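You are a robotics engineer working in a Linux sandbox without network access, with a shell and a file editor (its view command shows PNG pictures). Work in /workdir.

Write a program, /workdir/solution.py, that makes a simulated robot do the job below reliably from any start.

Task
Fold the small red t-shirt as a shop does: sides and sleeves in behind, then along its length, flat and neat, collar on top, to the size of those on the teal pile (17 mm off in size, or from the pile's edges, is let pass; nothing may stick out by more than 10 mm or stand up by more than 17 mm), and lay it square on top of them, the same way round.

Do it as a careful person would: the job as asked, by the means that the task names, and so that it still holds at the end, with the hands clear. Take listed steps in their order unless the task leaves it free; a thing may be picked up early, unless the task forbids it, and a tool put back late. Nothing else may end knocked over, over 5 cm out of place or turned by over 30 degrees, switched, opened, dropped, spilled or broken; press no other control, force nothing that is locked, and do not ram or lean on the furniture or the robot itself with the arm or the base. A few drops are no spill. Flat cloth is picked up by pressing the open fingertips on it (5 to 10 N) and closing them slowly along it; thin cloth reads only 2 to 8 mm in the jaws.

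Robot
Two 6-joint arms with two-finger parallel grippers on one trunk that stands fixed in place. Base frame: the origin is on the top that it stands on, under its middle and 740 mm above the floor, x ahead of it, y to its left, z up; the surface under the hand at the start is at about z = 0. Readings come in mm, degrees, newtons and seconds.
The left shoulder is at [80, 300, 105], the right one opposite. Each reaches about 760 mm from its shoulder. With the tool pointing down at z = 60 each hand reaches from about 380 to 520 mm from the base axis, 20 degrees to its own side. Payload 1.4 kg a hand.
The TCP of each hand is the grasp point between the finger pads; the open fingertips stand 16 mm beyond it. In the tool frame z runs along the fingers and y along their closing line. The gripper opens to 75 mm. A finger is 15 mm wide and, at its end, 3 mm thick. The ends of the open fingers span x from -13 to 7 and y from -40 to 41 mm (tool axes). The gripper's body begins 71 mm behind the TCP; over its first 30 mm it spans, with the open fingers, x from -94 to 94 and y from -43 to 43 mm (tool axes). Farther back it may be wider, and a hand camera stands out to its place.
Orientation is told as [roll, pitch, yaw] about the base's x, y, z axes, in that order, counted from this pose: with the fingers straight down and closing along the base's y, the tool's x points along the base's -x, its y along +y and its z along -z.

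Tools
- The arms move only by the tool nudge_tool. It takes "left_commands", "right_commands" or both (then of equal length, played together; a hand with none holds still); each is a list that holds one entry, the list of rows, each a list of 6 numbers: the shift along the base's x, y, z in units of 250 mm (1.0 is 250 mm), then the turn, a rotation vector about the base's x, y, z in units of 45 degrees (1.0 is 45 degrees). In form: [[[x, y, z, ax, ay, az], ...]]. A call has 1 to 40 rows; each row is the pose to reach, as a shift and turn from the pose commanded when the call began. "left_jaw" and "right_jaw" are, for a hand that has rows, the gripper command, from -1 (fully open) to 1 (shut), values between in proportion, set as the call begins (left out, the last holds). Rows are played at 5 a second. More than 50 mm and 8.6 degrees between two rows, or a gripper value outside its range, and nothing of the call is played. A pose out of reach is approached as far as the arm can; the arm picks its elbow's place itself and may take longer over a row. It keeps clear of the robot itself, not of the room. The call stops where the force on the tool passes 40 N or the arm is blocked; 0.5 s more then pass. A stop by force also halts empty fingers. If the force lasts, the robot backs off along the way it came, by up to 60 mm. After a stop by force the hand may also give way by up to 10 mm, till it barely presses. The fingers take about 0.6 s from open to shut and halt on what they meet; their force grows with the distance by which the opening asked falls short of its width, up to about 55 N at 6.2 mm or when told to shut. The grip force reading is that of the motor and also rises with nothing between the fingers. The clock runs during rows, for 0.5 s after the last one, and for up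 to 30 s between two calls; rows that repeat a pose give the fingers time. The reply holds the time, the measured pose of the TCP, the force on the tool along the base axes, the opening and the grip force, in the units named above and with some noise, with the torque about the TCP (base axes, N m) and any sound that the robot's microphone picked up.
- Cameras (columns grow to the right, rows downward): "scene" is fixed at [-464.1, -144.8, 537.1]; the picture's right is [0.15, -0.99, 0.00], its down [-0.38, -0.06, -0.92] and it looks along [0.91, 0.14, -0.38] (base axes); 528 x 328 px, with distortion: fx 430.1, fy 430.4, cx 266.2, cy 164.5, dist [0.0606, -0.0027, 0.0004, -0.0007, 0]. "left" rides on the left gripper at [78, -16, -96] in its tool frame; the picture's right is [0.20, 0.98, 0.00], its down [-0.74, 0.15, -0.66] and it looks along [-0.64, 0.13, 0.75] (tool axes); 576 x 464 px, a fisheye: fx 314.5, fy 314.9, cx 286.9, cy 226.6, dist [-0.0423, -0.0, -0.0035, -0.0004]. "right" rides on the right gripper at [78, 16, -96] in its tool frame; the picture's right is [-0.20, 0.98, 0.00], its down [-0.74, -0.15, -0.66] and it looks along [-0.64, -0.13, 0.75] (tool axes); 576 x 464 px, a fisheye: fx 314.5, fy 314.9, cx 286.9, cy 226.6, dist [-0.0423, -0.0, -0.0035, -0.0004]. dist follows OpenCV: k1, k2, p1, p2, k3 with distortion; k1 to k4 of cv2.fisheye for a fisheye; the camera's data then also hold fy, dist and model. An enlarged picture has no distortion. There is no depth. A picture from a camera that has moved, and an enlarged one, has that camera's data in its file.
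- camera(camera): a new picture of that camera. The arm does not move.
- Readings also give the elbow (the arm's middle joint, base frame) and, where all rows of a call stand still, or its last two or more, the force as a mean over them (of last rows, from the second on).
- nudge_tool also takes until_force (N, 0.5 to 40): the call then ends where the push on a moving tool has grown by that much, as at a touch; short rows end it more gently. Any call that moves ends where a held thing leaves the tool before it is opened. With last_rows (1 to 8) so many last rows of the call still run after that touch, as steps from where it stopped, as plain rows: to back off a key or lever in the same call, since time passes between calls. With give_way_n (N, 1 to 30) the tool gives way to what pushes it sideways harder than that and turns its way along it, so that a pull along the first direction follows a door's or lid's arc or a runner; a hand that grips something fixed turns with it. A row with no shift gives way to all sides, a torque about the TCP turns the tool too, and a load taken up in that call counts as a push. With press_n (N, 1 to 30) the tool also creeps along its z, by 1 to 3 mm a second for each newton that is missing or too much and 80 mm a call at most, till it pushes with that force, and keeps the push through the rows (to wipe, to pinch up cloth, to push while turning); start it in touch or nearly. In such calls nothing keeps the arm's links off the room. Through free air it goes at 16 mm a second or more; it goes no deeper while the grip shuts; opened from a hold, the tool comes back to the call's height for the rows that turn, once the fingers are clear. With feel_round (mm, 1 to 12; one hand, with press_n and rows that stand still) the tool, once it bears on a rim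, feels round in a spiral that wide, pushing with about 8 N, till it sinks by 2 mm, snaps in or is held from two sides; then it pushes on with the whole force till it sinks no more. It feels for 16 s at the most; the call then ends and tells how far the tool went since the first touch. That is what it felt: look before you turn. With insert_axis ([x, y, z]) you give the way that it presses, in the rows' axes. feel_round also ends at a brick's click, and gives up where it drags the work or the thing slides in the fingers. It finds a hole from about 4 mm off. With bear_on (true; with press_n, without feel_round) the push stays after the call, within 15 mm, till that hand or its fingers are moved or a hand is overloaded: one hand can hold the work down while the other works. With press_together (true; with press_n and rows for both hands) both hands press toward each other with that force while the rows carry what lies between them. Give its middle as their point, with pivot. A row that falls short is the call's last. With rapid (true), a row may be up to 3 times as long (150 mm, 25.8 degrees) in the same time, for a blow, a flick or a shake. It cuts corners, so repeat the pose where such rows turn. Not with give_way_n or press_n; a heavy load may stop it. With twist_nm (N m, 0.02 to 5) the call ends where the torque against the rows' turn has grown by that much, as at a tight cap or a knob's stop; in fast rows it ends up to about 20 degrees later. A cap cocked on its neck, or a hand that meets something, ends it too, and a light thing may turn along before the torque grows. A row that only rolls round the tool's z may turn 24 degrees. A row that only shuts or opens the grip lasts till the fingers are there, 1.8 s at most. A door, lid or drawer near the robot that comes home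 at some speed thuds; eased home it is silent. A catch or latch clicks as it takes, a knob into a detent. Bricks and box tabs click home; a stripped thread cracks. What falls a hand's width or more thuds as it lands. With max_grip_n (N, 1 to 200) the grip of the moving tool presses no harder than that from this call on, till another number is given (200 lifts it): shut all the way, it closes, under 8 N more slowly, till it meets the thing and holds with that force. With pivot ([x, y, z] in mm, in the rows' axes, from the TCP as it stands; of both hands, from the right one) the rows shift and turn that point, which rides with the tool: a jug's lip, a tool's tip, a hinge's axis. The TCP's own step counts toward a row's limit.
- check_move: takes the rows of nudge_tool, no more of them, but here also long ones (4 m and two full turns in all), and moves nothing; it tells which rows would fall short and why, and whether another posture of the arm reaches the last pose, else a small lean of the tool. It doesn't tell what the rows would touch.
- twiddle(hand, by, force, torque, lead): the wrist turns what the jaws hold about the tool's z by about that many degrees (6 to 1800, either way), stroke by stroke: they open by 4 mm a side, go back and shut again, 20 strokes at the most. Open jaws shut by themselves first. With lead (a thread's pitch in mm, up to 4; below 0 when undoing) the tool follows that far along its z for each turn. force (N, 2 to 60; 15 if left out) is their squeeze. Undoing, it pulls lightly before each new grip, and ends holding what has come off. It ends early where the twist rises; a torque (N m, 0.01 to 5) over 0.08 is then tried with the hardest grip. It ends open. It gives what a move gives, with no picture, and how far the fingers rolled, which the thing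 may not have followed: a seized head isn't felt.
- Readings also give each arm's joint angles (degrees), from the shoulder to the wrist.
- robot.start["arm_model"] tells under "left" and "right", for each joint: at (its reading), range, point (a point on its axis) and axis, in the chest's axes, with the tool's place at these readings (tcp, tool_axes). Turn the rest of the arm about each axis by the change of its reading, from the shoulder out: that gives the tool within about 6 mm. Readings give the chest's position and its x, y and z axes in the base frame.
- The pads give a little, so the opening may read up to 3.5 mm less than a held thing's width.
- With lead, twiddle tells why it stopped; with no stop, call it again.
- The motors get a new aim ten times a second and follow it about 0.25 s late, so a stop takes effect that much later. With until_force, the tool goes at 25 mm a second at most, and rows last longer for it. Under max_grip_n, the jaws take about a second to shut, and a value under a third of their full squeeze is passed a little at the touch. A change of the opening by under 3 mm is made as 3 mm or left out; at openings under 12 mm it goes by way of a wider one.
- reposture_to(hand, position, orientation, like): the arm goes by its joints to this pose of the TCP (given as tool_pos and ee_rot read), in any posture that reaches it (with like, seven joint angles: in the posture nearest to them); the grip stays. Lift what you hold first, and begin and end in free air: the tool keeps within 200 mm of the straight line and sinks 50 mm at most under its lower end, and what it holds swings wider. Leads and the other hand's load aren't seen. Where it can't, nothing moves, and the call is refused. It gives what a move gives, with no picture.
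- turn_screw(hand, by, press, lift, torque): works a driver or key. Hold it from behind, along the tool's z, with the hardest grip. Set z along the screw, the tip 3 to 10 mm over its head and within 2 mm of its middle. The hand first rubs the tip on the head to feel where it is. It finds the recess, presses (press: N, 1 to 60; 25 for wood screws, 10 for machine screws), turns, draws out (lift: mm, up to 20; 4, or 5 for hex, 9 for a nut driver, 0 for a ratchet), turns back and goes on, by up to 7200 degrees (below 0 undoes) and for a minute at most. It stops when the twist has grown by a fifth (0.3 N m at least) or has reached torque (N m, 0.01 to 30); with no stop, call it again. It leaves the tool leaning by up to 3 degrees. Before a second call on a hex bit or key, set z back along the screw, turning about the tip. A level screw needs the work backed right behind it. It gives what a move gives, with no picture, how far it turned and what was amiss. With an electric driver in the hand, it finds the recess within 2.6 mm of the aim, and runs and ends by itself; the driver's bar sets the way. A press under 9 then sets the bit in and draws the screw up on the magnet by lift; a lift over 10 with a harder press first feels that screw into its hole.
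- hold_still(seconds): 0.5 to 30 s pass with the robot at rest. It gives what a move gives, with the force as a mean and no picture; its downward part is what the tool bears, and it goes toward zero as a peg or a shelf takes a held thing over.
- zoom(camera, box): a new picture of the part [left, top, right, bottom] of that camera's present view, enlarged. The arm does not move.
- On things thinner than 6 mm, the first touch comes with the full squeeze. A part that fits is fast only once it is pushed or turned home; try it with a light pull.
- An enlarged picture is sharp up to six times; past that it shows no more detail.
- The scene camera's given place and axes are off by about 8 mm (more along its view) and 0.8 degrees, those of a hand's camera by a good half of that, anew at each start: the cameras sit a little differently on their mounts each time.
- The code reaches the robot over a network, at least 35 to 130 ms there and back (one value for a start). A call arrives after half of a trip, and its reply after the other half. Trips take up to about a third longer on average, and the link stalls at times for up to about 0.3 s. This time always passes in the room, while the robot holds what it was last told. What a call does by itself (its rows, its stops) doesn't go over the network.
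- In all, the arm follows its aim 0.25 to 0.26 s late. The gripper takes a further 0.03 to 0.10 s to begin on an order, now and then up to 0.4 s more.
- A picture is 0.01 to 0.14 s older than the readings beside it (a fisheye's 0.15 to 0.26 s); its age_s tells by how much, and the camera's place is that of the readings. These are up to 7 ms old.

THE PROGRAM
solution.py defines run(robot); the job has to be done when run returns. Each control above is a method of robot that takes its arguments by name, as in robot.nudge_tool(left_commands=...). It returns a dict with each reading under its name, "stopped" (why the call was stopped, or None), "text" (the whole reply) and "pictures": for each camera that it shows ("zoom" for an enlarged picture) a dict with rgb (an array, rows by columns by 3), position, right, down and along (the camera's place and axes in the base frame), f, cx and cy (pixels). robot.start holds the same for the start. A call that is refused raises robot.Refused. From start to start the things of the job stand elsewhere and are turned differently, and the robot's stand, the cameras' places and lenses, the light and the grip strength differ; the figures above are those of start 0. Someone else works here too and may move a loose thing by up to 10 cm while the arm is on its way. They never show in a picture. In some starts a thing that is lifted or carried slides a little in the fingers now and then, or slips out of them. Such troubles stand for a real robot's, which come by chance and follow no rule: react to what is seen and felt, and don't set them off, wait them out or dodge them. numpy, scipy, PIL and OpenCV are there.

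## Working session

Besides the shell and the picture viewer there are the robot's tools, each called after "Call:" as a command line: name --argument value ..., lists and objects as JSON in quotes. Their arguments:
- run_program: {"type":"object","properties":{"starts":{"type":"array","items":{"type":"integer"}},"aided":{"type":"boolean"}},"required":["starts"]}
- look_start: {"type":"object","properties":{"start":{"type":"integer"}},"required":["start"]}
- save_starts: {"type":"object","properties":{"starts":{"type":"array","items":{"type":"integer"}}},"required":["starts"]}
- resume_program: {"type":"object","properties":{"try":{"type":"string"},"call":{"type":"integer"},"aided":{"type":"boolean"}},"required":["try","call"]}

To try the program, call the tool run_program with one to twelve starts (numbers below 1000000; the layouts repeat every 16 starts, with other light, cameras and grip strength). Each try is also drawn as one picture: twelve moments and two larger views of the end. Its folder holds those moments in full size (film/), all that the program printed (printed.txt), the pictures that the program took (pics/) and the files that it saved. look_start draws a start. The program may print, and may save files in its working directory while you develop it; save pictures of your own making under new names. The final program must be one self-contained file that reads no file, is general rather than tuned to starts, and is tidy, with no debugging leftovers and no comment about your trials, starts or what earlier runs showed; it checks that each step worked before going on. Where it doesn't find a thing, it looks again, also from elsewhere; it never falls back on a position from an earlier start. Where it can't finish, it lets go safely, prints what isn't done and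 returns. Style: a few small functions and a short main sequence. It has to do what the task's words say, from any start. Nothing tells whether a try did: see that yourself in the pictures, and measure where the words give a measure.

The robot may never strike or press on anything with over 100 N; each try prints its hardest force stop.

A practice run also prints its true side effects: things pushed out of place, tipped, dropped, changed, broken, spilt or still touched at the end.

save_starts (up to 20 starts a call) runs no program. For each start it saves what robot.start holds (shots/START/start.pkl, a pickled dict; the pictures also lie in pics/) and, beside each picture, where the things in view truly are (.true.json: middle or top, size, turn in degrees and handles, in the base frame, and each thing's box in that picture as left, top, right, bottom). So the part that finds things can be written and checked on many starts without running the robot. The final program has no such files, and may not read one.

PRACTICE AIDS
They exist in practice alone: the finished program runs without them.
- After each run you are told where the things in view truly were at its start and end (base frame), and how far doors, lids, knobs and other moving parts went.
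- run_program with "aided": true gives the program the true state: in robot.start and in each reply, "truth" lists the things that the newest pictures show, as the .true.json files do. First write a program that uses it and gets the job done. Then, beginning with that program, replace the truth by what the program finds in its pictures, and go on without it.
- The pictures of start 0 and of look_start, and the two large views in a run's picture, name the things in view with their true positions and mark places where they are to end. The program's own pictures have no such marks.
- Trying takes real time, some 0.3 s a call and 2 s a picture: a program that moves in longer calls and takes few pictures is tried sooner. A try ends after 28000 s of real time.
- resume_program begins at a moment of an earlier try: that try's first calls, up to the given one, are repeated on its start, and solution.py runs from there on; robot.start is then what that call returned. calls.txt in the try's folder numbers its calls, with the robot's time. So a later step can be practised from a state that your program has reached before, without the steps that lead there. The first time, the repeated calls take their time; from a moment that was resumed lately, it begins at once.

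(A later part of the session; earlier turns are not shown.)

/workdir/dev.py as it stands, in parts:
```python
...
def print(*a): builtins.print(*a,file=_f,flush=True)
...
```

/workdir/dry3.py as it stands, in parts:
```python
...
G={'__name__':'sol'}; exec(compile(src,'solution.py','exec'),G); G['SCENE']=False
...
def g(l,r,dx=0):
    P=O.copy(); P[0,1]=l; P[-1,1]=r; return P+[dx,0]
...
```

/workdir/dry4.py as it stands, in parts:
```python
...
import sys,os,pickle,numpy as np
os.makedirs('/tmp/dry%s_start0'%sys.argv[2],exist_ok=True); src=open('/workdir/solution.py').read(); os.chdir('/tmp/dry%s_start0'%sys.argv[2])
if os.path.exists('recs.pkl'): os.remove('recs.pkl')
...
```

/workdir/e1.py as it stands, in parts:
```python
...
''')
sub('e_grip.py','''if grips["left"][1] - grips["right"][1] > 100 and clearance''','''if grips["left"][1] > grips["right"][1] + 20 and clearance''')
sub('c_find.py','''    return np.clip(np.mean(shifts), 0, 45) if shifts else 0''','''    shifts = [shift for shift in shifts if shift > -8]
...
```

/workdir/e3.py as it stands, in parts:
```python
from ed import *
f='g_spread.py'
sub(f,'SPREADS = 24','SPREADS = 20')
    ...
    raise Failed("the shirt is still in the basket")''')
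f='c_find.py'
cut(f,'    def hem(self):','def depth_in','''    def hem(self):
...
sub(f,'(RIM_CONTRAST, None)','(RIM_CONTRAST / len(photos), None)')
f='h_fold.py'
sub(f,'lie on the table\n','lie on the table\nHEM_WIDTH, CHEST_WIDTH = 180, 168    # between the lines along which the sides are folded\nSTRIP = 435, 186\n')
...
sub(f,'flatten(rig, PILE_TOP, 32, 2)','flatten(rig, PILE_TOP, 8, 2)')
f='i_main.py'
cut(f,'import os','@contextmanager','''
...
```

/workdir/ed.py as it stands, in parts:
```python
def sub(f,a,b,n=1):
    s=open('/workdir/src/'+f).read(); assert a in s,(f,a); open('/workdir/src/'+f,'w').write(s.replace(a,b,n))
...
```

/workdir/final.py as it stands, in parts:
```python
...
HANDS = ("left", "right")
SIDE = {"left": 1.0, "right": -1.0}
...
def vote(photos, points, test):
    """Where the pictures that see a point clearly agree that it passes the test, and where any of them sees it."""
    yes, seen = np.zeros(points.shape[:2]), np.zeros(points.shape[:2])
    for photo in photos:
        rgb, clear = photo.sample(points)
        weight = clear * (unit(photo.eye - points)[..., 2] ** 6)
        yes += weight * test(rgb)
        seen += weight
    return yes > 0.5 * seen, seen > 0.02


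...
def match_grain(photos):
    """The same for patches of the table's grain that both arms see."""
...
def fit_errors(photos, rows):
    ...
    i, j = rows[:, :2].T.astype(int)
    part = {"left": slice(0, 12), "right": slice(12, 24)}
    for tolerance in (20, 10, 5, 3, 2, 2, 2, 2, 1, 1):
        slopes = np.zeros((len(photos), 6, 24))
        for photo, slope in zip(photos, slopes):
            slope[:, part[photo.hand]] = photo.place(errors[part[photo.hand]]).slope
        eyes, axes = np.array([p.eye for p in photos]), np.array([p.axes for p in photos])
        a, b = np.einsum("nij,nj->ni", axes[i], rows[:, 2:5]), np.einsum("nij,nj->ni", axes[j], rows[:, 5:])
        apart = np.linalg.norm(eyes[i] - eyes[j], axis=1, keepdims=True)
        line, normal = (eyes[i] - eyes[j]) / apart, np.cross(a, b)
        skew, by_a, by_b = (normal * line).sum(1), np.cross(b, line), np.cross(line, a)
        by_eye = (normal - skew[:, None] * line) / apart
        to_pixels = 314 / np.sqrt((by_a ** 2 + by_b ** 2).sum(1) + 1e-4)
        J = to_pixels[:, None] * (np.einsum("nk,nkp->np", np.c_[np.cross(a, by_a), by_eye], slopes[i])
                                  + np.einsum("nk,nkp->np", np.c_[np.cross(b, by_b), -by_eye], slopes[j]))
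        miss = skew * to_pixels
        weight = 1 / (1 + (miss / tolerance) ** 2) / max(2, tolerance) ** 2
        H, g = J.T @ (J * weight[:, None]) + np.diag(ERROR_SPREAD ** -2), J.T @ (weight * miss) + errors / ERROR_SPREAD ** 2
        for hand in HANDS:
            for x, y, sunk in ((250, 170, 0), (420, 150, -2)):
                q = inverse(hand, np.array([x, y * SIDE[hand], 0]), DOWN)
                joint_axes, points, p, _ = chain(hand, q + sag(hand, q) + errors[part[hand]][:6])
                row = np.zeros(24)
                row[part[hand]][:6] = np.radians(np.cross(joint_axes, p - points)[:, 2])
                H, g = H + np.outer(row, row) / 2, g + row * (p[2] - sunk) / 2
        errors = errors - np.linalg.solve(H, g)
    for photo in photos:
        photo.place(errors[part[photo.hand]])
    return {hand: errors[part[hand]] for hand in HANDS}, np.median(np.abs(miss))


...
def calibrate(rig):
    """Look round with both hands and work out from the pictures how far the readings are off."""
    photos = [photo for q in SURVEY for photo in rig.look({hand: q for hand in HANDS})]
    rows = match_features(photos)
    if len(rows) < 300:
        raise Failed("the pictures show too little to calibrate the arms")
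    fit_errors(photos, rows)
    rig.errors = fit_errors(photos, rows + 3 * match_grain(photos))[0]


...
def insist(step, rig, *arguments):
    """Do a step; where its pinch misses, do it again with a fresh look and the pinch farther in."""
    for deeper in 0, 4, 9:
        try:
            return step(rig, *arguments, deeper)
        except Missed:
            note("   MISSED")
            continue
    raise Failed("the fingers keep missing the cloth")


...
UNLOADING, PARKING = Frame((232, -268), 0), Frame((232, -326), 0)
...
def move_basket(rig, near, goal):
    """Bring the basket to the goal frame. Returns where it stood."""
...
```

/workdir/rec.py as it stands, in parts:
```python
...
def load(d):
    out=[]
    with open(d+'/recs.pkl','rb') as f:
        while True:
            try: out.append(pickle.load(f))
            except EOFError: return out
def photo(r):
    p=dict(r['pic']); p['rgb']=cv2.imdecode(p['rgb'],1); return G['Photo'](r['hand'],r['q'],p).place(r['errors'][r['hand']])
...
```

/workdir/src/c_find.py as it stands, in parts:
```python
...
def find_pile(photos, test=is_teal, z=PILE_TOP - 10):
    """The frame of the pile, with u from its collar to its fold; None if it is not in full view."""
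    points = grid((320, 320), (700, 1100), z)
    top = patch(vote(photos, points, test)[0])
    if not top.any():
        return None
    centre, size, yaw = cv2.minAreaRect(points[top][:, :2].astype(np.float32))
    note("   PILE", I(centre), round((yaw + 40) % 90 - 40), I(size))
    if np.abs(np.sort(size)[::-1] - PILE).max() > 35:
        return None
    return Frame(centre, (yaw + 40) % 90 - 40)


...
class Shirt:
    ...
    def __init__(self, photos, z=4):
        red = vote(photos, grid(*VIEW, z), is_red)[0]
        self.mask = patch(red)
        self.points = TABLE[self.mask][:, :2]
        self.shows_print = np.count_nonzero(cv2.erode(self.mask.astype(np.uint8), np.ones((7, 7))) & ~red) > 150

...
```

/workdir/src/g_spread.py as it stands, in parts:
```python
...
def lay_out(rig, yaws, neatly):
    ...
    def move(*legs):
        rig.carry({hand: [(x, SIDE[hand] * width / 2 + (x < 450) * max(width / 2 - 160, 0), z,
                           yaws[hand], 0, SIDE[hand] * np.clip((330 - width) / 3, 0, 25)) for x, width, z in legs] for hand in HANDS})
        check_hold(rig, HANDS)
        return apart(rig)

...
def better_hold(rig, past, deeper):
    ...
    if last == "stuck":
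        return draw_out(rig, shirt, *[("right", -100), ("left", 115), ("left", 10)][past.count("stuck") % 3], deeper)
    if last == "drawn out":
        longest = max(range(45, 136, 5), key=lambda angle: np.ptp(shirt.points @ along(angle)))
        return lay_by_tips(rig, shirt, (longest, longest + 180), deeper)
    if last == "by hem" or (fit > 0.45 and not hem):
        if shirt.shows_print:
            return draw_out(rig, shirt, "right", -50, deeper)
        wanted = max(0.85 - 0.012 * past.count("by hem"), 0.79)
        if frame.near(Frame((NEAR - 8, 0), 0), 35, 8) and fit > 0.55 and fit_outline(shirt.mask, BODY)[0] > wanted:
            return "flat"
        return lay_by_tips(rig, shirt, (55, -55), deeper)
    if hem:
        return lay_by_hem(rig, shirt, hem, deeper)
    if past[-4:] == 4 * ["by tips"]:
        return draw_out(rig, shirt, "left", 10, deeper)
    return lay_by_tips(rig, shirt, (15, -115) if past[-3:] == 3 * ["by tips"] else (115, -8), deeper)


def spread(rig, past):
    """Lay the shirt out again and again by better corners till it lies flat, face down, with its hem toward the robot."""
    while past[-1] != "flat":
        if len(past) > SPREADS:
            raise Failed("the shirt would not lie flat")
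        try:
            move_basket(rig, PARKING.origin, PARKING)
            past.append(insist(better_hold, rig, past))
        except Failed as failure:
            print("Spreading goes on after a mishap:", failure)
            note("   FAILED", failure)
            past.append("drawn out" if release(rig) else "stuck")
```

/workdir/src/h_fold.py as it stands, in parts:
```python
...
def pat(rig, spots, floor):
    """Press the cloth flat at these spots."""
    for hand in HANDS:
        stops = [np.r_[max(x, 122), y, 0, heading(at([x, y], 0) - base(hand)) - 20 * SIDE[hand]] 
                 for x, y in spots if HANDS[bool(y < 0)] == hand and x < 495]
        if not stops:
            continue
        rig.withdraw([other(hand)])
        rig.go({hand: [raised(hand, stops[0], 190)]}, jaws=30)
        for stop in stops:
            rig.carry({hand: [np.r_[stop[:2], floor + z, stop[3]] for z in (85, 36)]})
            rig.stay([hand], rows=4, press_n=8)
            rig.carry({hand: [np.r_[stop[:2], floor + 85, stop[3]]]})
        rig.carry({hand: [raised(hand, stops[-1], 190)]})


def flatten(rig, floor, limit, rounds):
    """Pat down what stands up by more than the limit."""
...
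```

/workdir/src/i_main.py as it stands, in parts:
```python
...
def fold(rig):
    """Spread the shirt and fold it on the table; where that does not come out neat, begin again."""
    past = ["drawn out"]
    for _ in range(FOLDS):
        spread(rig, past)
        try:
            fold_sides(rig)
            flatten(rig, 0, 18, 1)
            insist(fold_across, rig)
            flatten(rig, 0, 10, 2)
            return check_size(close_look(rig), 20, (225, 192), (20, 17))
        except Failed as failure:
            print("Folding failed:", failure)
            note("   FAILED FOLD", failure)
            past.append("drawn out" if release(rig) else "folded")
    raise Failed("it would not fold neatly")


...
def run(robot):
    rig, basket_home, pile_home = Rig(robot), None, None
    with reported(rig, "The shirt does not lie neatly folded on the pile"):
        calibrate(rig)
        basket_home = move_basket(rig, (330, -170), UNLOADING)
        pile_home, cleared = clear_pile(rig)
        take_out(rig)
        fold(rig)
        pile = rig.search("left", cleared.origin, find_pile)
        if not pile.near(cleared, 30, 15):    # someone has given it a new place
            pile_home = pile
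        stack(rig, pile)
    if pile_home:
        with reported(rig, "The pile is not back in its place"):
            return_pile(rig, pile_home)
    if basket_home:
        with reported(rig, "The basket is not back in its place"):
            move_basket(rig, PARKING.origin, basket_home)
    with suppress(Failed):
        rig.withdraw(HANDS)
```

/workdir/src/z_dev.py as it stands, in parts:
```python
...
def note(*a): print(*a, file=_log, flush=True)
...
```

```bash
cd /workdir && cat > e4.py <<'EOF'
from ed import *
f='g_spread.py'
sub(f,'(115, -8)','(115, 0)')
sub(f,'max(0.85 - 0.012 * past.count("by hem"), 0.79)','max(0.855 - 0.01 * past.count("by hem"), 0.81)')
sub(f,'''        try:
            move_basket(rig, PARKING.origin, PARKING)
            past''','''        with suppress(Failed):
            move_basket(rig, PARKING.origin, PARKING)
        try:
            past''')
sub('i_main.py','flatten(rig, 0, 10, 2)','flatten(rig, 0, 8, 2)')
f='b_see.py'
sub(f,'for hand in HANDS}, np.median(np.abs(miss))','for hand in HANDS}')
sub('d_rig.py','3 * match_grain(photos))[0]','3 * match_grain(photos))')
sub(f,'''    """Where the pictures that see a point clearly agree that it passes the test, and where any of them sees it."""''','''    """Where the pictures that see a point clearly agree that it passes the test."""''')
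sub(f,'return yes > 0.5 * seen, seen > 0.02','return yes > 0.5 * seen')
sub('c_find.py','vote(photos, points, test)[0]','vote(photos, points, test)')
sub('c_find.py','is_red)[0]','is_red)')
sub(f,'''        apart = np.linalg.norm(eyes[i] - eyes[j], axis=1, keepdims=True)
        line, normal = (eyes[i] - eyes[j]) / apart''','''        baseline = np.linalg.norm(eyes[i] - eyes[j], axis=1, keepdims=True)
        line, normal = (eyes[i] - eyes[j]) / baseline''')
sub(f,'* line) / apart','* line) / baseline')
sub('h_fold.py','20 * SIDE[hand]] \n','20 * SIDE[hand]]\n')
sub('e_grip.py','''        try:
            return step(rig, *arguments, deeper)
        except Missed:
            note("   MISSED")
            continue
''','''        with suppress(Missed):
            return step(rig, *arguments, deeper)
        note("   MISSED")
''')
EOF
PYTHONPATH=. python3 e4.py; grep -n 'vote(' src/*.py | cut -c1-120; cat > build.sh <<'EOF'
#!/bin/sh
cd /workdir; cat src/[a-y]_*.py src/z_dev.py > dev.py; cat src/[a-x]_*.py | grep -v '^ *note(' > final.py; cp final.py solution.py
EOF
./build.sh; sed -i "s#open('/workdir/solution.py')#open('/workdir/dev.py')#" dry3.py dry4.py; python3 -m pyflakes final.py 2>&1 | head; grep -n 'note\|I(\|V\[\|_k\b' final.py; awk 'length>150' final.py | wc -l; wc -l final.py; tail -22 dry3.py | cut -c1-200
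```

```text
src/b_see.py:73:def vote(photos, points, test):
src/c_find.py:53:    top = patch(vote(photos, points, test))
src/c_find.py:94:        red = vote(photos, grid(*VIEW, z), is_red)
python3.13: No module named pyflakes
3
1240 final.py
    def spy(paths,**k):
        for h,P in paths.items():
            if len(k)==0:
                for st in P: R=G['chain'](h,rig.upright(h,st)+rig.errors[h][:6])[3]; leans.append(np.degrees(abs(R[2,1])))
        return go(paths,**k)
    def note(*a):
        if a[0].strip()=='PUSH': got.append(a)
        else: nt(*a)
    rig.go=spy; G['note']=note; e=_pp(rig,pile,side,goal); del rig.go; G['note']=nt
    _g=[float(x) for x in got[0][4].split(',')]; W['pile']=F(_g[:2],_g[2]); nt('  !!',*got[0][1:],'side',round(max(leans))); return e
def sb(rig,b,goal): _sb(rig,b,goal); W['basket']=goal
G['push_pile'],G['slide_basket']=pp,sb
def fakeshirt(ph,z=4):
    if z==20: s=poly([(150,-330),(320,-330),(320,-200),(150,-200)]); s.flap=lambda:(np.array([250.,-335]),-85); return s
    return poly([W['pile'](a*110,b*92) for a,b in((1,1),(1,-1),(-1,-1),(-1,1))])
G['Shirt']=fakeshirt
G['lumps']=lambda ph,floor,lim:[W['pile'](a*98,b*78) if floor else np.array([172+a*96,b*78]) for a,b in((1,1),(1,-1),(-1,-1),(-1,0),(-1,1))]
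if os.environ.get('PILE'):
    for k in ('spread','fold_sides','fold_onto','take_out','move_basket','fold_across','draw_onto'): G[k]=lambda *a:(F((0,0),0))
G['check_size']=lambda *a:None; G['dragged']=lambda *a:20
G['START']=int(sys.argv[2])
G['run'](Robot()); print(''.join(l for l in open('log.txt') if os.environ.get('ALL') or '!!' in l or 'EXC' in l or 'FAILED' in l),end='')
```

```bash
cd /workdir && (python3 dry3.py 8 1 | grep -v '!!low\|tilts' | sort | uniq -c | cut -c1-200; grep 'FIT\|TAUT' /tmp/dry1_start0/log.txt; grep slacken /tmp/dry1_start0/log.txt | cut -c1-200) & python3 rp.py 038 200 10 "p!='drawn out'"; wait; python3 - <<'EOF'
from rec import *
for s in (113,116,119,123):
    R=load(f'runs/037_start{s}'); g=[r for r in R if 'pic' in r and 'close_look' in r['where']]; gs=[g[i:i+6] for i in range(0,len(g),6)]
    for grp in gs:
        w=grp[0]['where']
        if 'flatten' in w:
            fl=42 if 'stack' in w else 0; ph=[photo(r) for r in grp]; print(s,fl,[[int(x) for x in p] for p in G['lumps'](ph,fl,8)][:7])
EOF
```

```text
   FIT drawn out 0.19 None False 22564 body 0
   TAUT 442 464 486
   FIT by tips 0.22 None False 58936 body 0
   TAUT 315 477 499
   FIT by tips 0.52 480,0,-180 False 117364 body 0.92
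   TAUT 275 436 458
   FIT by hem 0.96 None False 141784 body 0.98
58
113 0 [[420, 24], [434, -16], [354, -20], [378, 16]]
113 0 [[146, -46], [178, -18], [214, -40], [96, -62]]
113 0 []
113 42 [[434, -10]]
116 0 [[396, -10], [390, 34], [248, -54], [430, 18], [330, 12], [422, 62]]
116 0 [[160, -26], [194, 0], [140, 12], [230, 22]]
116 0 []
116 42 []
119 0 [[432, 22], [390, 6], [420, -24], [250, -68], [356, -26], [460, -10], [290, -54]]
119 0 [[204, -36], [158, -36], [194, -78], [236, -76], [232, -4]]
119 0 [[200, -36], [230, -6]]
119 42 [[458, -34], [412, -50], [500, -40]]
123 0 [[308, -56], [276, -28], [358, -10], [380, 26], [406, -8]]
123 0 [[142, -28], [220, -34], [178, -6]]
123 0 [[248, 40]]
123 42 [[452, 70], [484, -50]]
123 42 [[484, -48]]
```

View /workdir/v/a.png

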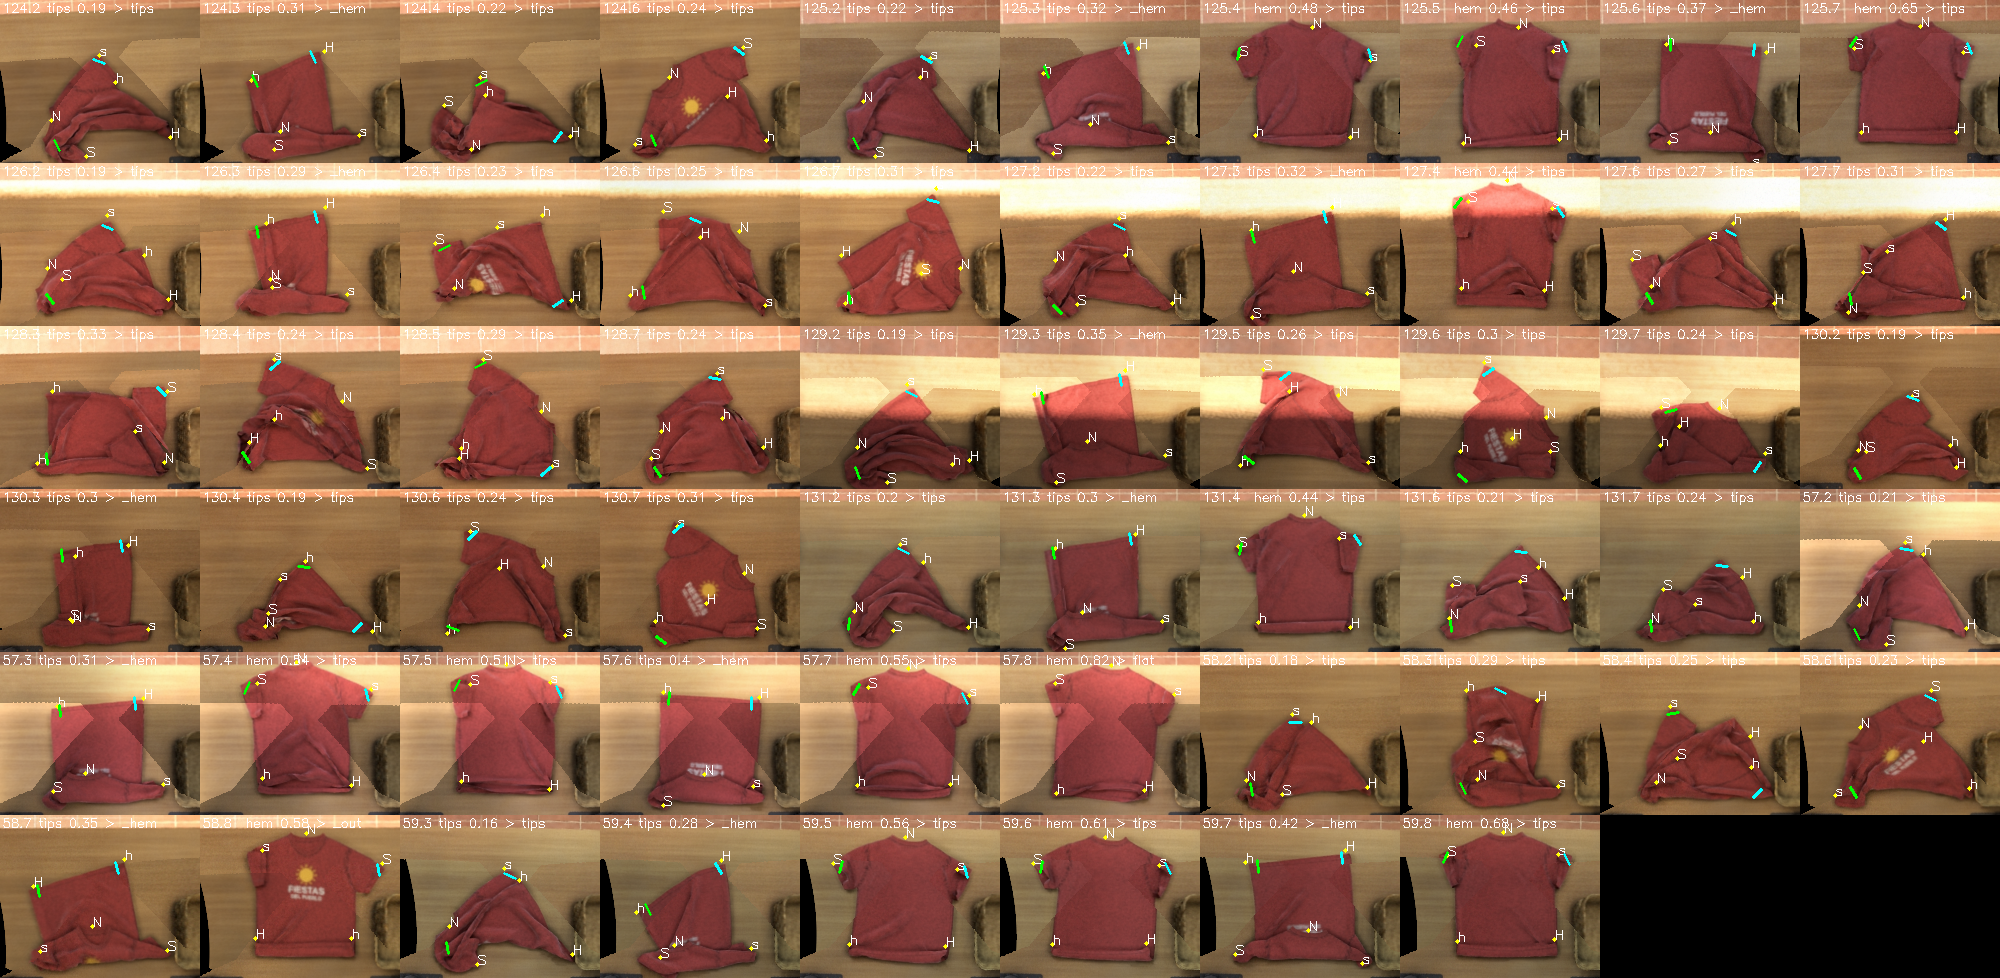

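```bash
cd /workdir && ./build.sh && cmp final.py solution.py && wc -l solution.py && python3 -c "import ast;ast.parse(open('solution.py').read());print('ok')" && cat src/i_main.py && cat src/g_spread.py
```

```text
1240 solution.py
ok


# ---------------------------------------------------------------- the job

FOLDS = 2


def fold(rig):
    """Spread the shirt and fold it on the table; where that does not come out neat, begin again."""
    past = ["drawn out"]
    for _ in range(FOLDS):
        spread(rig, past)
        try:
            fold_sides(rig)
            flatten(rig, 0, 18, 1)
            insist(fold_across, rig)
            flatten(rig, 0, 8, 2)
            return check_size(close_look(rig), 20, (225, 192), (20, 17))
        except Failed as failure:
            print("Folding failed:", failure)
            note("   FAILED FOLD", failure)
            past.append("drawn out" if release(rig) else "folded")
    raise Failed("it would not fold neatly")


@contextmanager
def reported(rig, undone):
    """Where the enclosed steps fail, let go safely and say what is not done."""
    try:
        yield
    except Failed as failure:
        note("   FAILED JOB", undone, failure)
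        print(f"{undone}: {failure}")
        release(rig)


def run(robot):
    rig, basket_home, pile_home = Rig(robot), None, None
    with reported(rig, "The shirt does not lie neatly folded on the pile"):
        calibrate(rig)
        basket_home = move_basket(rig, (330, -170), UNLOADING)
        pile_home, cleared = clear_pile(rig)
        take_out(rig)
        fold(rig)
        pile = rig.search("left", cleared.origin, find_pile)
        if not pile.near(cleared, 30, 15):    # someone has given it a new place
            pile_home = pile
        stack(rig, pile)
    if pile_home:
        with reported(rig, "The pile is not back in its place"):
            return_pile(rig, pile_home)
    if basket_home:
        with reported(rig, "The basket is not back in its place"):
            move_basket(rig, PARKING.origin, basket_home)
    with suppress(Failed):
        rig.withdraw(HANDS)


# ---------------------------------------------------------------- spreading the shirt

NEAR = 150    # the shirt is laid out up to this x
SPREADS = 20


def trail(rig, hand):
    """Let the shirt hang from this hand and draw it out leftward across the table."""
    here = rig.place(hand)
    path = [(400, -220, 570), (420, -120, 440)] if hand == "right" else [(400, -100, 540), (420, -50, 420)]
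    path += [(420, 45, 250), (410, 195, 80)]
    rig.carry({hand: [raised(hand, np.r_[here, rig.aim[hand]], max(200, here[2]))] + [(*p, heading(p - base(hand))) for p in path]})
    check_hold(rig, [hand])
    let_go(rig, [hand])


def within(basket, points, margin=0):
    return np.all(np.abs(basket.local(points)) < BASKET / 2 + margin, axis=-1)


def take_out(rig):
    """Lift the shirt out of the basket by the tip that sticks out of the heap, the fingers' steep side to the wall."""
    for deeper in 0, 4, 9, 16, 24, 34:
        photos = rig.look_at("right", UNLOADING.origin)
        basket, shirt = find_basket(photos) or UNLOADING, Shirt(photos, 20)
        if within(basket, shirt.points).sum() < 1200:
            return
        spot, out = shirt.flap()
        room = BASKET / 2 - 44 - deeper
        spot = basket(*np.clip(basket.local(spot), -room, room))
        try:
            pinch(rig, {"right": np.r_[spot, TOUCH, wrap(out + 180), 22 * along(out)]}, 40, 5)
            return trail(rig, "right")
        except Failed as failure:
            print("Taking the shirt out once more:", failure)
            note("   FAILED", failure)
            release(rig)
    raise Failed("the shirt is still in the basket")


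def apart(rig):
    return np.linalg.norm(rig.place("left") - rig.place("right"))


def lay_out(rig, yaws, neatly):
    """Draw the shirt taut between the hands, let it hang beyond the table's far edge, and draw it onto the table."""
    def move(*legs):
        rig.carry({hand: [(x, SIDE[hand] * width / 2 + (x < 450) * max(width / 2 - 160, 0), z,
                           yaws[hand], 0, SIDE[hand] * np.clip((330 - width) / 3, 0, 25)) for x, width, z in legs] for hand in HANDS})
        check_hold(rig, HANDS)
        return apart(rig)

    pinched = apart(rig)
    span = np.clip(pinched - 15, 230, 420)
    span = move((450, span, 290), (560, span, 420))
    for _ in range(7):
        before, span = span, move((560, span + 44, 420))
        if span < before + 24:
            break
    note("   TAUT", round(pinched), round(before), round(span))
    span = 0.98 * span - 6
    legs = (640, span, 410), (640, span, 200), (500, span, 100)
    if neatly and span < 340:
        move(*legs, (260, span, 60), (NEAR + 10, min(span, 310), TOUCH + 14))
        slacken(rig, max(pinched, span - 24))
        let_go(rig, HANDS, 40, np.array([-22, 0, 22]))
    else:
        move(*legs, (400, min(span, 420), 105), (290, min(span, 380), 110), (NEAR, min(span, 280), 75))
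        let_go(rig, HANDS)


def slacken(rig, span):
    """Bring the hands this near together, so that the cloth does not spring back when it is let go."""
    for _ in range(3):
        if apart(rig) > span + 3:
            rig.carry({hand: [(NEAR + 10, SIDE[hand] * (span / 2 - 3), TOUCH + 14, *rig.aim[hand])] for hand in HANDS})


def tip_grip(rig, hand, tip, deeper, twist=0.0, lean=0):
    """The stop for a pinch across this (spot, heading) tip, kept away from the arm's own base."""
    spot, out = tip
    reach = spot - 3 * deeper * along(out) - base(hand)[:2]
    return grip_at(rig, hand, base(hand)[:2] + unit(reach) * max(np.linalg.norm(reach), 160), out + 90, twist, lean * along(out))


def lay_by_tips(rig, shirt, bearings, deeper):
    """Pinch across the outermost tips toward these bearings, left and right, and lay the shirt out with them pointing apart."""
    tips = {hand: shirt.tip(shirt.points @ along(bearing)) for hand, bearing in zip(HANDS, bearings)}
    twists = {hand: wrap(90 * SIDE[hand] - out) for hand, (_, out) in tips.items()}
    grips = grip_pair(rig, lambda hand, lean: tip_grip(rig, hand, tips[hand], deeper, twists[hand], lean - 8))
    pinch(rig, grips)
    lay_out(rig, {hand: grips[hand][3] + twists[hand] for hand in HANDS}, False)
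    return "by tips"


def lay_by_hem(rig, shirt, hem, deeper):
    """Pinch the corners of the hem, which is the shirt's far end, and lay the shirt out from them."""
    twist = wrap(180 - hem.angle)

    def grip(hand, lean):
        side = -SIDE[hand]
        edge = shirt.edge(shirt.corner(hem, side) + hem.axes @ [40, -24 * side], hem.angle + 180)
        return grip_at(rig, hand, edge + hem.axes @ [10 + deeper, 0], hem.angle, twist, hem.axes @ [-6, lean * side])

    grips = grip_pair(rig, grip)
    pinch(rig, grips, 28 + 2 * deeper)
    lay_out(rig, {hand: grips[hand][3] + twist for hand in HANDS}, True)
    return "by hem"


def draw_out(rig, shirt, hand, bearing, deeper):
    """Lift the shirt by its outermost tip toward this bearing, so that it untwists, and draw it out leftward."""
    pinch(rig, {hand: tip_grip(rig, hand, shirt.tip(shirt.points @ along(bearing)), deeper)})
    trail(rig, hand)
    return "drawn out"


def better_hold(rig, past, deeper):
    """One step toward a flat shirt, chosen by its look and the past steps. Returns the step's name.

    Hung by one sleeve, its lowest point is the opposite corner of the hem. Hung by those two, it is the other sleeve.
    Laid out by the sleeves, it shows its hem, and laid out by that, it lies flat.
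    """
    shirt, last = overview(rig), past[-1]
    if within(PARKING, shirt.points).mean() > 0.4:
        take_out(rig)
        return "drawn out"
    shirt.points = shirt.points[~within(PARKING, shirt.points, 30)]
    (fit, frame), hem = fit_outline(shirt.mask), shirt.hem()
    note("   FIT", last, round(fit, 2), hem and I([*hem.origin, hem.angle]), shirt.shows_print, len(shirt.points) * 4, "body", round(fit_outline(shirt.mask, BODY)[0], 2) if fit > 0.43 else 0)
    if last == "folded":
        return draw_out(rig, shirt, "left", 50, deeper)
    if last == "stuck":
        return draw_out(rig, shirt, *[("right", -100), ("left", 115), ("left", 10)][past.count("stuck") % 3], deeper)
    if last == "drawn out":
        longest = max(range(45, 136, 5), key=lambda angle: np.ptp(shirt.points @ along(angle)))
        return lay_by_tips(rig, shirt, (longest, longest + 180), deeper)
    if last == "by hem" or (fit > 0.45 and not hem):
        if shirt.shows_print:
            return draw_out(rig, shirt, "right", -50, deeper)
        wanted = max(0.855 - 0.01 * past.count("by hem"), 0.81)
        if frame.near(Frame((NEAR - 8, 0), 0), 35, 8) and fit > 0.55 and fit_outline(shirt.mask, BODY)[0] > wanted:
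            return "flat"
        return lay_by_tips(rig, shirt, (55, -55), deeper)
    if hem:
        return lay_by_hem(rig, shirt, hem, deeper)
    if past[-4:] == 4 * ["by tips"]:
        return draw_out(rig, shirt, "left", 10, deeper)
    return lay_by_tips(rig, shirt, (15, -115) if past[-3:] == 3 * ["by tips"] else (115, 0), deeper)


def spread(rig, past):
    """Lay the shirt out again and again by better corners till it lies flat, face down, with its hem toward the robot."""
    while past[-1] != "flat":
        if len(past) > SPREADS:
            raise Failed("the shirt would not lie flat")
        with suppress(Failed):
            move_basket(rig, PARKING.origin, PARKING)
        try:
            past.append(insist(better_hold, rig, past))
        except Failed as failure:
            print("Spreading goes on after a mishap:", failure)
            note("   FAILED", failure)
            past.append("drawn out" if release(rig) else "stuck")
```

Call:
run_program --starts '[132,133,134,135,136,137,138,139,140,141,142,143]'

```text
start 132: the program ran to its end; ended at 1113 s after 643 calls; force stops 0; side effects: tee pile was pushed out of place; picture: runs/039_start132/film.png
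truly, at the start (base frame, mm): small red t-shirt middle [298.0, -172.0, 43.0], its own corners (two of the hem, then the upper outer ends) [[300.0, -136.0, 8.0], [321.0, -192.0, 7.0], [368.0, -238.0, 7.0], [237.0, -150.0, 7.0]], the middle of its top edge [311.0, -203.0, 59.0], 16% lying open; shallow washing basket middle [307.0, -179.0, 28.0], turned 121.0 degrees; folded teal t-shirt middle [213.0, 532.0, 31.0], turned 66.0 degrees; folded teal t-shirt middle [219.0, 534.0, 10.0], turned 63.0 degrees
truly, at the end (base frame, mm): small red t-shirt middle [474.0, 18.0, 55.0], its own corners (two of the hem, then the upper outer ends) [[388.0, 0.0, 48.0], [443.0, 61.0, 48.0], [414.0, 39.0, 62.0], [465.0, -12.0, 49.0]], the middle of its top edge [360.0, 35.0, 43.0], 25% lying open; shallow washing basket middle [291.0, -179.0, 28.0], turned 125.0 degrees
The pile is not back in its place: find_stack sees nothing

start 133: the program ran to its end; ended at 901 s after 556 calls; force stops 0; side effects: none; picture: runs/039_start133/film.png
truly, at the start (base frame, mm): small red t-shirt middle [365.0, -115.0, 42.0], its own corners (two of the hem, then the upper outer ends) [[370.0, -79.0, 8.0], [387.0, -137.0, 7.0], [428.0, -186.0, 7.0], [306.0, -87.0, 7.0]], the middle of its top edge [375.0, -147.0, 59.0], 16% lying open; shallow washing basket middle [373.0, -122.0, 28.0], turned 116.0 degrees; folded teal t-shirt middle [317.0, 529.0, 31.0], turned 87.0 degrees; folded teal t-shirt middle [319.0, 540.0, 10.0], turned 85.0 degrees
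truly, at the end (base frame, mm): small red t-shirt middle [342.0, 536.0, 55.0], its own corners (two of the hem, then the upper outer ends) [[258.0, 504.0, 48.0], [264.0, 530.0, 51.0], [343.0, 471.0, 57.0], [323.0, 520.0, 46.0]], the middle of its top edge [225.0, 538.0, 43.0], 26% lying open; folded teal t-shirt middle [323.0, 530.0, 31.0], turned 99.0 degrees; folded teal t-shirt middle [318.0, 524.0, 10.0], turned 98.0 degrees

start 134: the program ran to its end; ended at 1627 s after 881 calls; force stops 0; side effects: none; picture: runs/039_start134/film.png
truly, at the start (base frame, mm): small red t-shirt middle [339.0, -100.0, 43.0], its own corners (two of the hem, then the upper outer ends) [[369.0, -81.0, 8.0], [337.0, -131.0, 7.0], [328.0, -195.0, 7.0], [321.0, -38.0, 7.0]], the middle of its top edge [322.0, -129.0, 59.0], 16% lying open; shallow washing basket middle [339.0, -111.0, 28.0], turned 67.0 degrees; folded teal t-shirt middle [366.0, 617.0, 31.0], turned 105.0 degrees; folded teal t-shirt middle [363.0, 619.0, 10.0], turned 103.0 degrees
truly, at the end (base frame, mm): small red t-shirt middle [377.0, 620.0, 53.0], its own corners (two of the hem, then the upper outer ends) [[294.0, 584.0, 49.0], [284.0, 625.0, 50.0], [367.0, 595.0, 63.0], [358.0, 641.0, 48.0]], the middle of its top edge [274.0, 572.0, 43.0], 27% lying open; folded teal t-shirt middle [358.0, 611.0, 31.0], turned 106.0 degrees
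Spreading goes on after a mishap: the fingers keep missing the cloth
Spreading goes on after a mishap: the fingers keep missing the cloth
Spreading goes on after a mishap: stopped in row 1 (left hand): the held thing left the tool; the commanded pose is now the measured one

start 135: the program ran to its end; ended at 1107 s after 655 calls; force stops 0; side effects: none; picture: runs/039_start135/film.png
truly, at the start (base frame, mm): small red t-shirt middle [333.0, -99.0, 43.0], its own corners (two of the hem, then the upper outer ends) [[338.0, -63.0, 8.0], [355.0, -120.0, 7.0], [398.0, -169.0, 7.0], [274.0, -72.0, 7.0]], the middle of its top edge [344.0, -130.0, 59.0], 17% lying open; shallow washing basket middle [341.0, -106.0, 28.0], turned 116.0 degrees; folded teal t-shirt middle [229.0, 484.0, 31.0], turned 73.0 degrees; folded teal t-shirt middle [234.0, 491.0, 10.0], turned 70.0 degrees
truly, at the end (base frame, mm): small red t-shirt middle [245.0, 495.0, 54.0], its own corners (two of the hem, then the upper outer ends) [[160.0, 491.0, 53.0], [173.0, 541.0, 45.0], [206.0, 466.0, 66.0], [214.0, 529.0, 51.0]], the middle of its top edge [133.0, 509.0, 43.0], 27% lying open; folded teal t-shirt middle [226.0, 490.0, 31.0], turned 83.0 degrees; folded teal t-shirt middle [224.0, 496.0, 10.0], turned 83.0 degrees

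start 136: the program ran to its end; ended at 832 s after 528 calls; force stops 0; side effects: none; picture: runs/039_start136/film.png
truly, at the start (base frame, mm): small red t-shirt middle [308.0, -176.0, 43.0], its own corners (two of the hem, then the upper outer ends) [[308.0, -140.0, 8.0], [333.0, -194.0, 7.0], [382.0, -236.0, 7.0], [246.0, -158.0, 7.0]], the middle of its top edge [323.0, -206.0, 59.0], 17% lying open; shallow washing basket middle [317.0, -182.0, 28.0], turned 125.0 degrees; folded teal t-shirt middle [214.0, 612.0, 31.0], turned 108.0 degrees; folded teal t-shirt middle [212.0, 617.0, 10.0], turned 105.0 degrees
truly, at the end (base frame, mm): small red t-shirt middle [230.0, 615.0, 53.0], its own corners (two of the hem, then the upper outer ends) [[157.0, 574.0, 51.0], [142.0, 614.0, 51.0], [203.0, 581.0, 63.0], [187.0, 640.0, 51.0]], the middle of its top edge [120.0, 586.0, 43.0], 27% lying open; folded teal t-shirt middle [223.0, 601.0, 31.0], turned 110.0 degrees; shallow washing basket middle [302.0, -181.0, 28.0], turned 129.0 degrees

start 137: the program ran to its end; ended at 743 s after 470 calls; force stops 0; side effects: tee pile was pushed out of place; picture: runs/039_start137/film.png
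truly, at the start (base frame, mm): small red t-shirt middle [389.0, -157.0, 43.0], its own corners (two of the hem, then the upper outer ends) [[412.0, -130.0, 8.0], [395.0, -187.0, 7.0], [404.0, -251.0, 7.0], [354.0, -102.0, 7.0]], the middle of its top edge [380.0, -189.0, 59.0], 17% lying open; shallow washing basket middle [391.0, -168.0, 28.0], turned 83.0 degrees; folded teal t-shirt middle [293.0, 492.0, 31.0], turned 64.0 degrees; folded teal t-shirt middle [300.0, 494.0, 10.0], turned 61.0 degrees
truly, at the end (base frame, mm): small red t-shirt middle [485.0, 40.0, 54.0], its own corners (two of the hem, then the upper outer ends) [[407.0, 27.0, 47.0], [413.0, 69.0, 51.0], [466.0, -27.0, 56.0], [477.0, 69.0, 49.0]], the middle of its top edge [369.0, 51.0, 43.0], 27% lying open; shallow washing basket middle [385.0, -164.0, 28.0], turned 87.0 degrees
The shirt does not lie neatly folded on the pile: the folded shirt measures 248 by 192 mm
The pile is not back in its place: find_stack sees nothing

start 138: the program ran to its end; ended at 1240 s after 689 calls; force stops 0; side effects: none; picture: runs/039_start138/film.png
truly, at the start (base frame, mm): small red t-shirt middle [350.0, -124.0, 43.0], its own corners (two of the hem, then the upper outer ends) [[372.0, -95.0, 8.0], [359.0, -153.0, 7.0], [373.0, -216.0, 7.0], [311.0, -72.0, 7.0]], the middle of its top edge [344.0, -156.0, 59.0], 17% lying open; shallow washing basket middle [354.0, -134.0, 28.0], turned 88.0 degrees; folded teal t-shirt middle [366.0, 503.0, 31.0], turned 85.0 degrees; folded teal t-shirt middle [368.0, 516.0, 10.0], turned 83.0 degrees
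truly, at the end (base frame, mm): small red t-shirt middle [384.0, 513.0, 54.0], its own corners (two of the hem, then the upper outer ends) [[295.0, 496.0, 54.0], [303.0, 524.0, 47.0], [335.0, 472.0, 66.0], [343.0, 509.0, 55.0]], the middle of its top edge [274.0, 494.0, 43.0], 26% lying open; folded teal t-shirt middle [370.0, 506.0, 31.0], turned 100.0 degrees; folded teal t-shirt middle [369.0, 501.0, 10.0], turned 99.0 degrees; shallow washing basket middle [352.0, -128.0, 28.0], turned 90.0 degrees

start 139: the program ran to its end; ended at 1146 s after 645 calls; force stops 0; side effects: none; picture: runs/039_start139/film.png
truly, at the start (base frame, mm): small red t-shirt middle [389.0, -114.0, 43.0], its own corners (two of the hem, then the upper outer ends) [[421.0, -99.0, 8.0], [383.0, -144.0, 7.0], [365.0, -206.0, 7.0], [379.0, -49.0, 7.0]], the middle of its top edge [368.0, -140.0, 59.0], 16% lying open; shallow washing basket middle [387.0, -124.0, 28.0], turned 59.0 degrees; folded teal t-shirt middle [282.0, 559.0, 31.0], turned 96.0 degrees; folded teal t-shirt middle [280.0, 564.0, 10.0], turned 94.0 degrees
truly, at the end (base frame, mm): small red t-shirt middle [306.0, 571.0, 54.0], its own corners (two of the hem, then the upper outer ends) [[225.0, 537.0, 53.0], [223.0, 570.0, 50.0], [280.0, 532.0, 67.0], [250.0, 555.0, 51.0]], the middle of its top edge [202.0, 540.0, 43.0], 26% lying open; folded teal t-shirt middle [292.0, 559.0, 31.0], turned 107.0 degrees; shallow washing basket middle [386.0, -114.0, 28.0], turned 61.0 degrees
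Spreading goes on after a mishap: stopped in row 15 (left hand): the held thing left the tool; the commanded pose is now the measured one

start 140: the program ran to its end; ended at 1185 s after 680 calls; force stops 0; side effects: none; picture: runs/039_start140/film.png
truly, at the start (base frame, mm): small red t-shirt middle [346.0, -98.0, 43.0], its own corners (two of the hem, then the upper outer ends) [[362.0, -66.0, 8.0], [359.0, -126.0, 7.0], [382.0, -186.0, 7.0], [299.0, -53.0, 7.0]], the middle of its top edge [344.0, -131.0, 59.0], 16% lying open; shallow washing basket middle [350.0, -107.0, 28.0], turned 97.0 degrees; folded teal t-shirt middle [245.0, 495.0, 31.0], turned 63.0 degrees; folded teal t-shirt middle [252.0, 497.0, 10.0], turned 60.0 degrees
truly, at the end (base frame, mm): small red t-shirt middle [252.0, 490.0, 54.0], its own corners (two of the hem, then the upper outer ends) [[165.0, 497.0, 55.0], [176.0, 525.0, 51.0], [240.0, 461.0, 56.0], [218.0, 472.0, 57.0]], the middle of its top edge [145.0, 507.0, 45.0], 27% lying open; folded teal t-shirt middle [241.0, 489.0, 31.0], turned 78.0 degrees; folded teal t-shirt middle [239.0, 496.0, 10.0], turned 78.0 degrees

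start 141: the program ran to its end; ended at 1915 s after 1040 calls; force stops 0; side effects: none; picture: runs/039_start141/film.png
truly, at the start (base frame, mm): small red t-shirt middle [347.0, -228.0, 43.0], its own corners (two of the hem, then the upper outer ends) [[378.0, -211.0, 8.0], [343.0, -259.0, 7.0], [329.0, -322.0, 7.0], [333.0, -165.0, 7.0]], the middle of its top edge [328.0, -256.0, 59.0], 17% lying open; shallow washing basket middle [346.0, -239.0, 28.0], turned 63.0 degrees; folded teal t-shirt middle [342.0, 481.0, 31.0], turned 84.0 degrees; folded teal t-shirt middle [344.0, 495.0, 10.0], turned 82.0 degrees
truly, at the end (base frame, mm): small red t-shirt middle [347.0, 490.0, 55.0], its own corners (two of the hem, then the upper outer ends) [[255.0, 469.0, 47.0], [269.0, 519.0, 48.0], [328.0, 447.0, 70.0], [316.0, 504.0, 46.0]], the middle of its top edge [241.0, 463.0, 48.0], 26% lying open; folded teal t-shirt middle [349.0, 478.0, 31.0], turned 99.0 degrees; shallow washing basket middle [345.0, -233.0, 28.0], turned 67.0 degrees; folded teal t-shirt middle [347.0, 473.0, 10.0], turned 98.0 degrees
Folding failed: the cloth slipped from the right hand

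start 142: the program ran to its end; ended at 1542 s after 835 calls; force stops 2, the hardest at 40 N; side effects: tee pile was pushed out of place; picture: runs/039_start142/film.png
truly, at the start (base frame, mm): small red t-shirt middle [306.0, -117.0, 43.0], its own corners (two of the hem, then the upper outer ends) [[322.0, -85.0, 8.0], [320.0, -144.0, 7.0], [344.0, -204.0, 7.0], [258.0, -73.0, 7.0]], the middle of its top edge [305.0, -150.0, 59.0], 17% lying open; shallow washing basket middle [311.0, -126.0, 28.0], turned 98.0 degrees; folded teal t-shirt middle [344.0, 495.0, 31.0], turned 65.0 degrees; folded teal t-shirt middle [351.0, 497.0, 10.0], turned 62.0 degrees
truly, at the end (base frame, mm): small red t-shirt middle [481.0, 222.0, 53.0], its own corners (two of the hem, then the upper outer ends) [[402.0, 189.0, 57.0], [393.0, 222.0, 53.0], [471.0, 166.0, 57.0], [491.0, 201.0, 50.0]], the middle of its top edge [373.0, 217.0, 43.0], 27% lying open; folded teal t-shirt middle [450.0, 210.0, 31.0], turned 105.0 degrees; folded teal t-shirt middle [434.0, 174.0, 10.0], turned 106.0 degrees; shallow washing basket middle [303.0, -126.0, 28.0], turned 100.0 degrees
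Spreading goes on after a mishap: stopped in row 17 (left hand): the held thing left the tool; the commanded pose is now the measured one
Spreading goes on after a mishap: the cloth slipped from the right hand
The pile is not back in its place: find_stack sees nothing

start 143: the program ran to its end; ended at 981 s after 586 calls; force stops 0; side effects: none; picture: runs/039_start143/film.png
truly, at the start (base frame, mm): small red t-shirt middle [385.0, -186.0, 43.0], its own corners (two of the hem, then the upper outer ends) [[389.0, -151.0, 8.0], [407.0, -208.0, 7.0], [450.0, -255.0, 7.0], [325.0, -161.0, 7.0]], the middle of its top edge [395.0, -218.0, 59.0], 17% lying open; shallow washing basket middle [393.0, -193.0, 28.0], turned 118.0 degrees; folded teal t-shirt middle [363.0, 583.0, 31.0], turned 78.0 degrees; folded teal t-shirt middle [366.0, 594.0, 10.0], turned 75.0 degrees
truly, at the end (base frame, mm): small red t-shirt middle [393.0, 592.0, 54.0], its own corners (two of the hem, then the upper outer ends) [[309.0, 583.0, 45.0], [331.0, 630.0, 49.0], [351.0, 560.0, 63.0], [378.0, 623.0, 58.0]], the middle of its top edge [284.0, 579.0, 46.0], 26% lying open; folded teal t-shirt middle [375.0, 581.0, 31.0], turned 94.0 degrees; shallow washing basket middle [380.0, -187.0, 28.0], turned 123.0 degrees
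```

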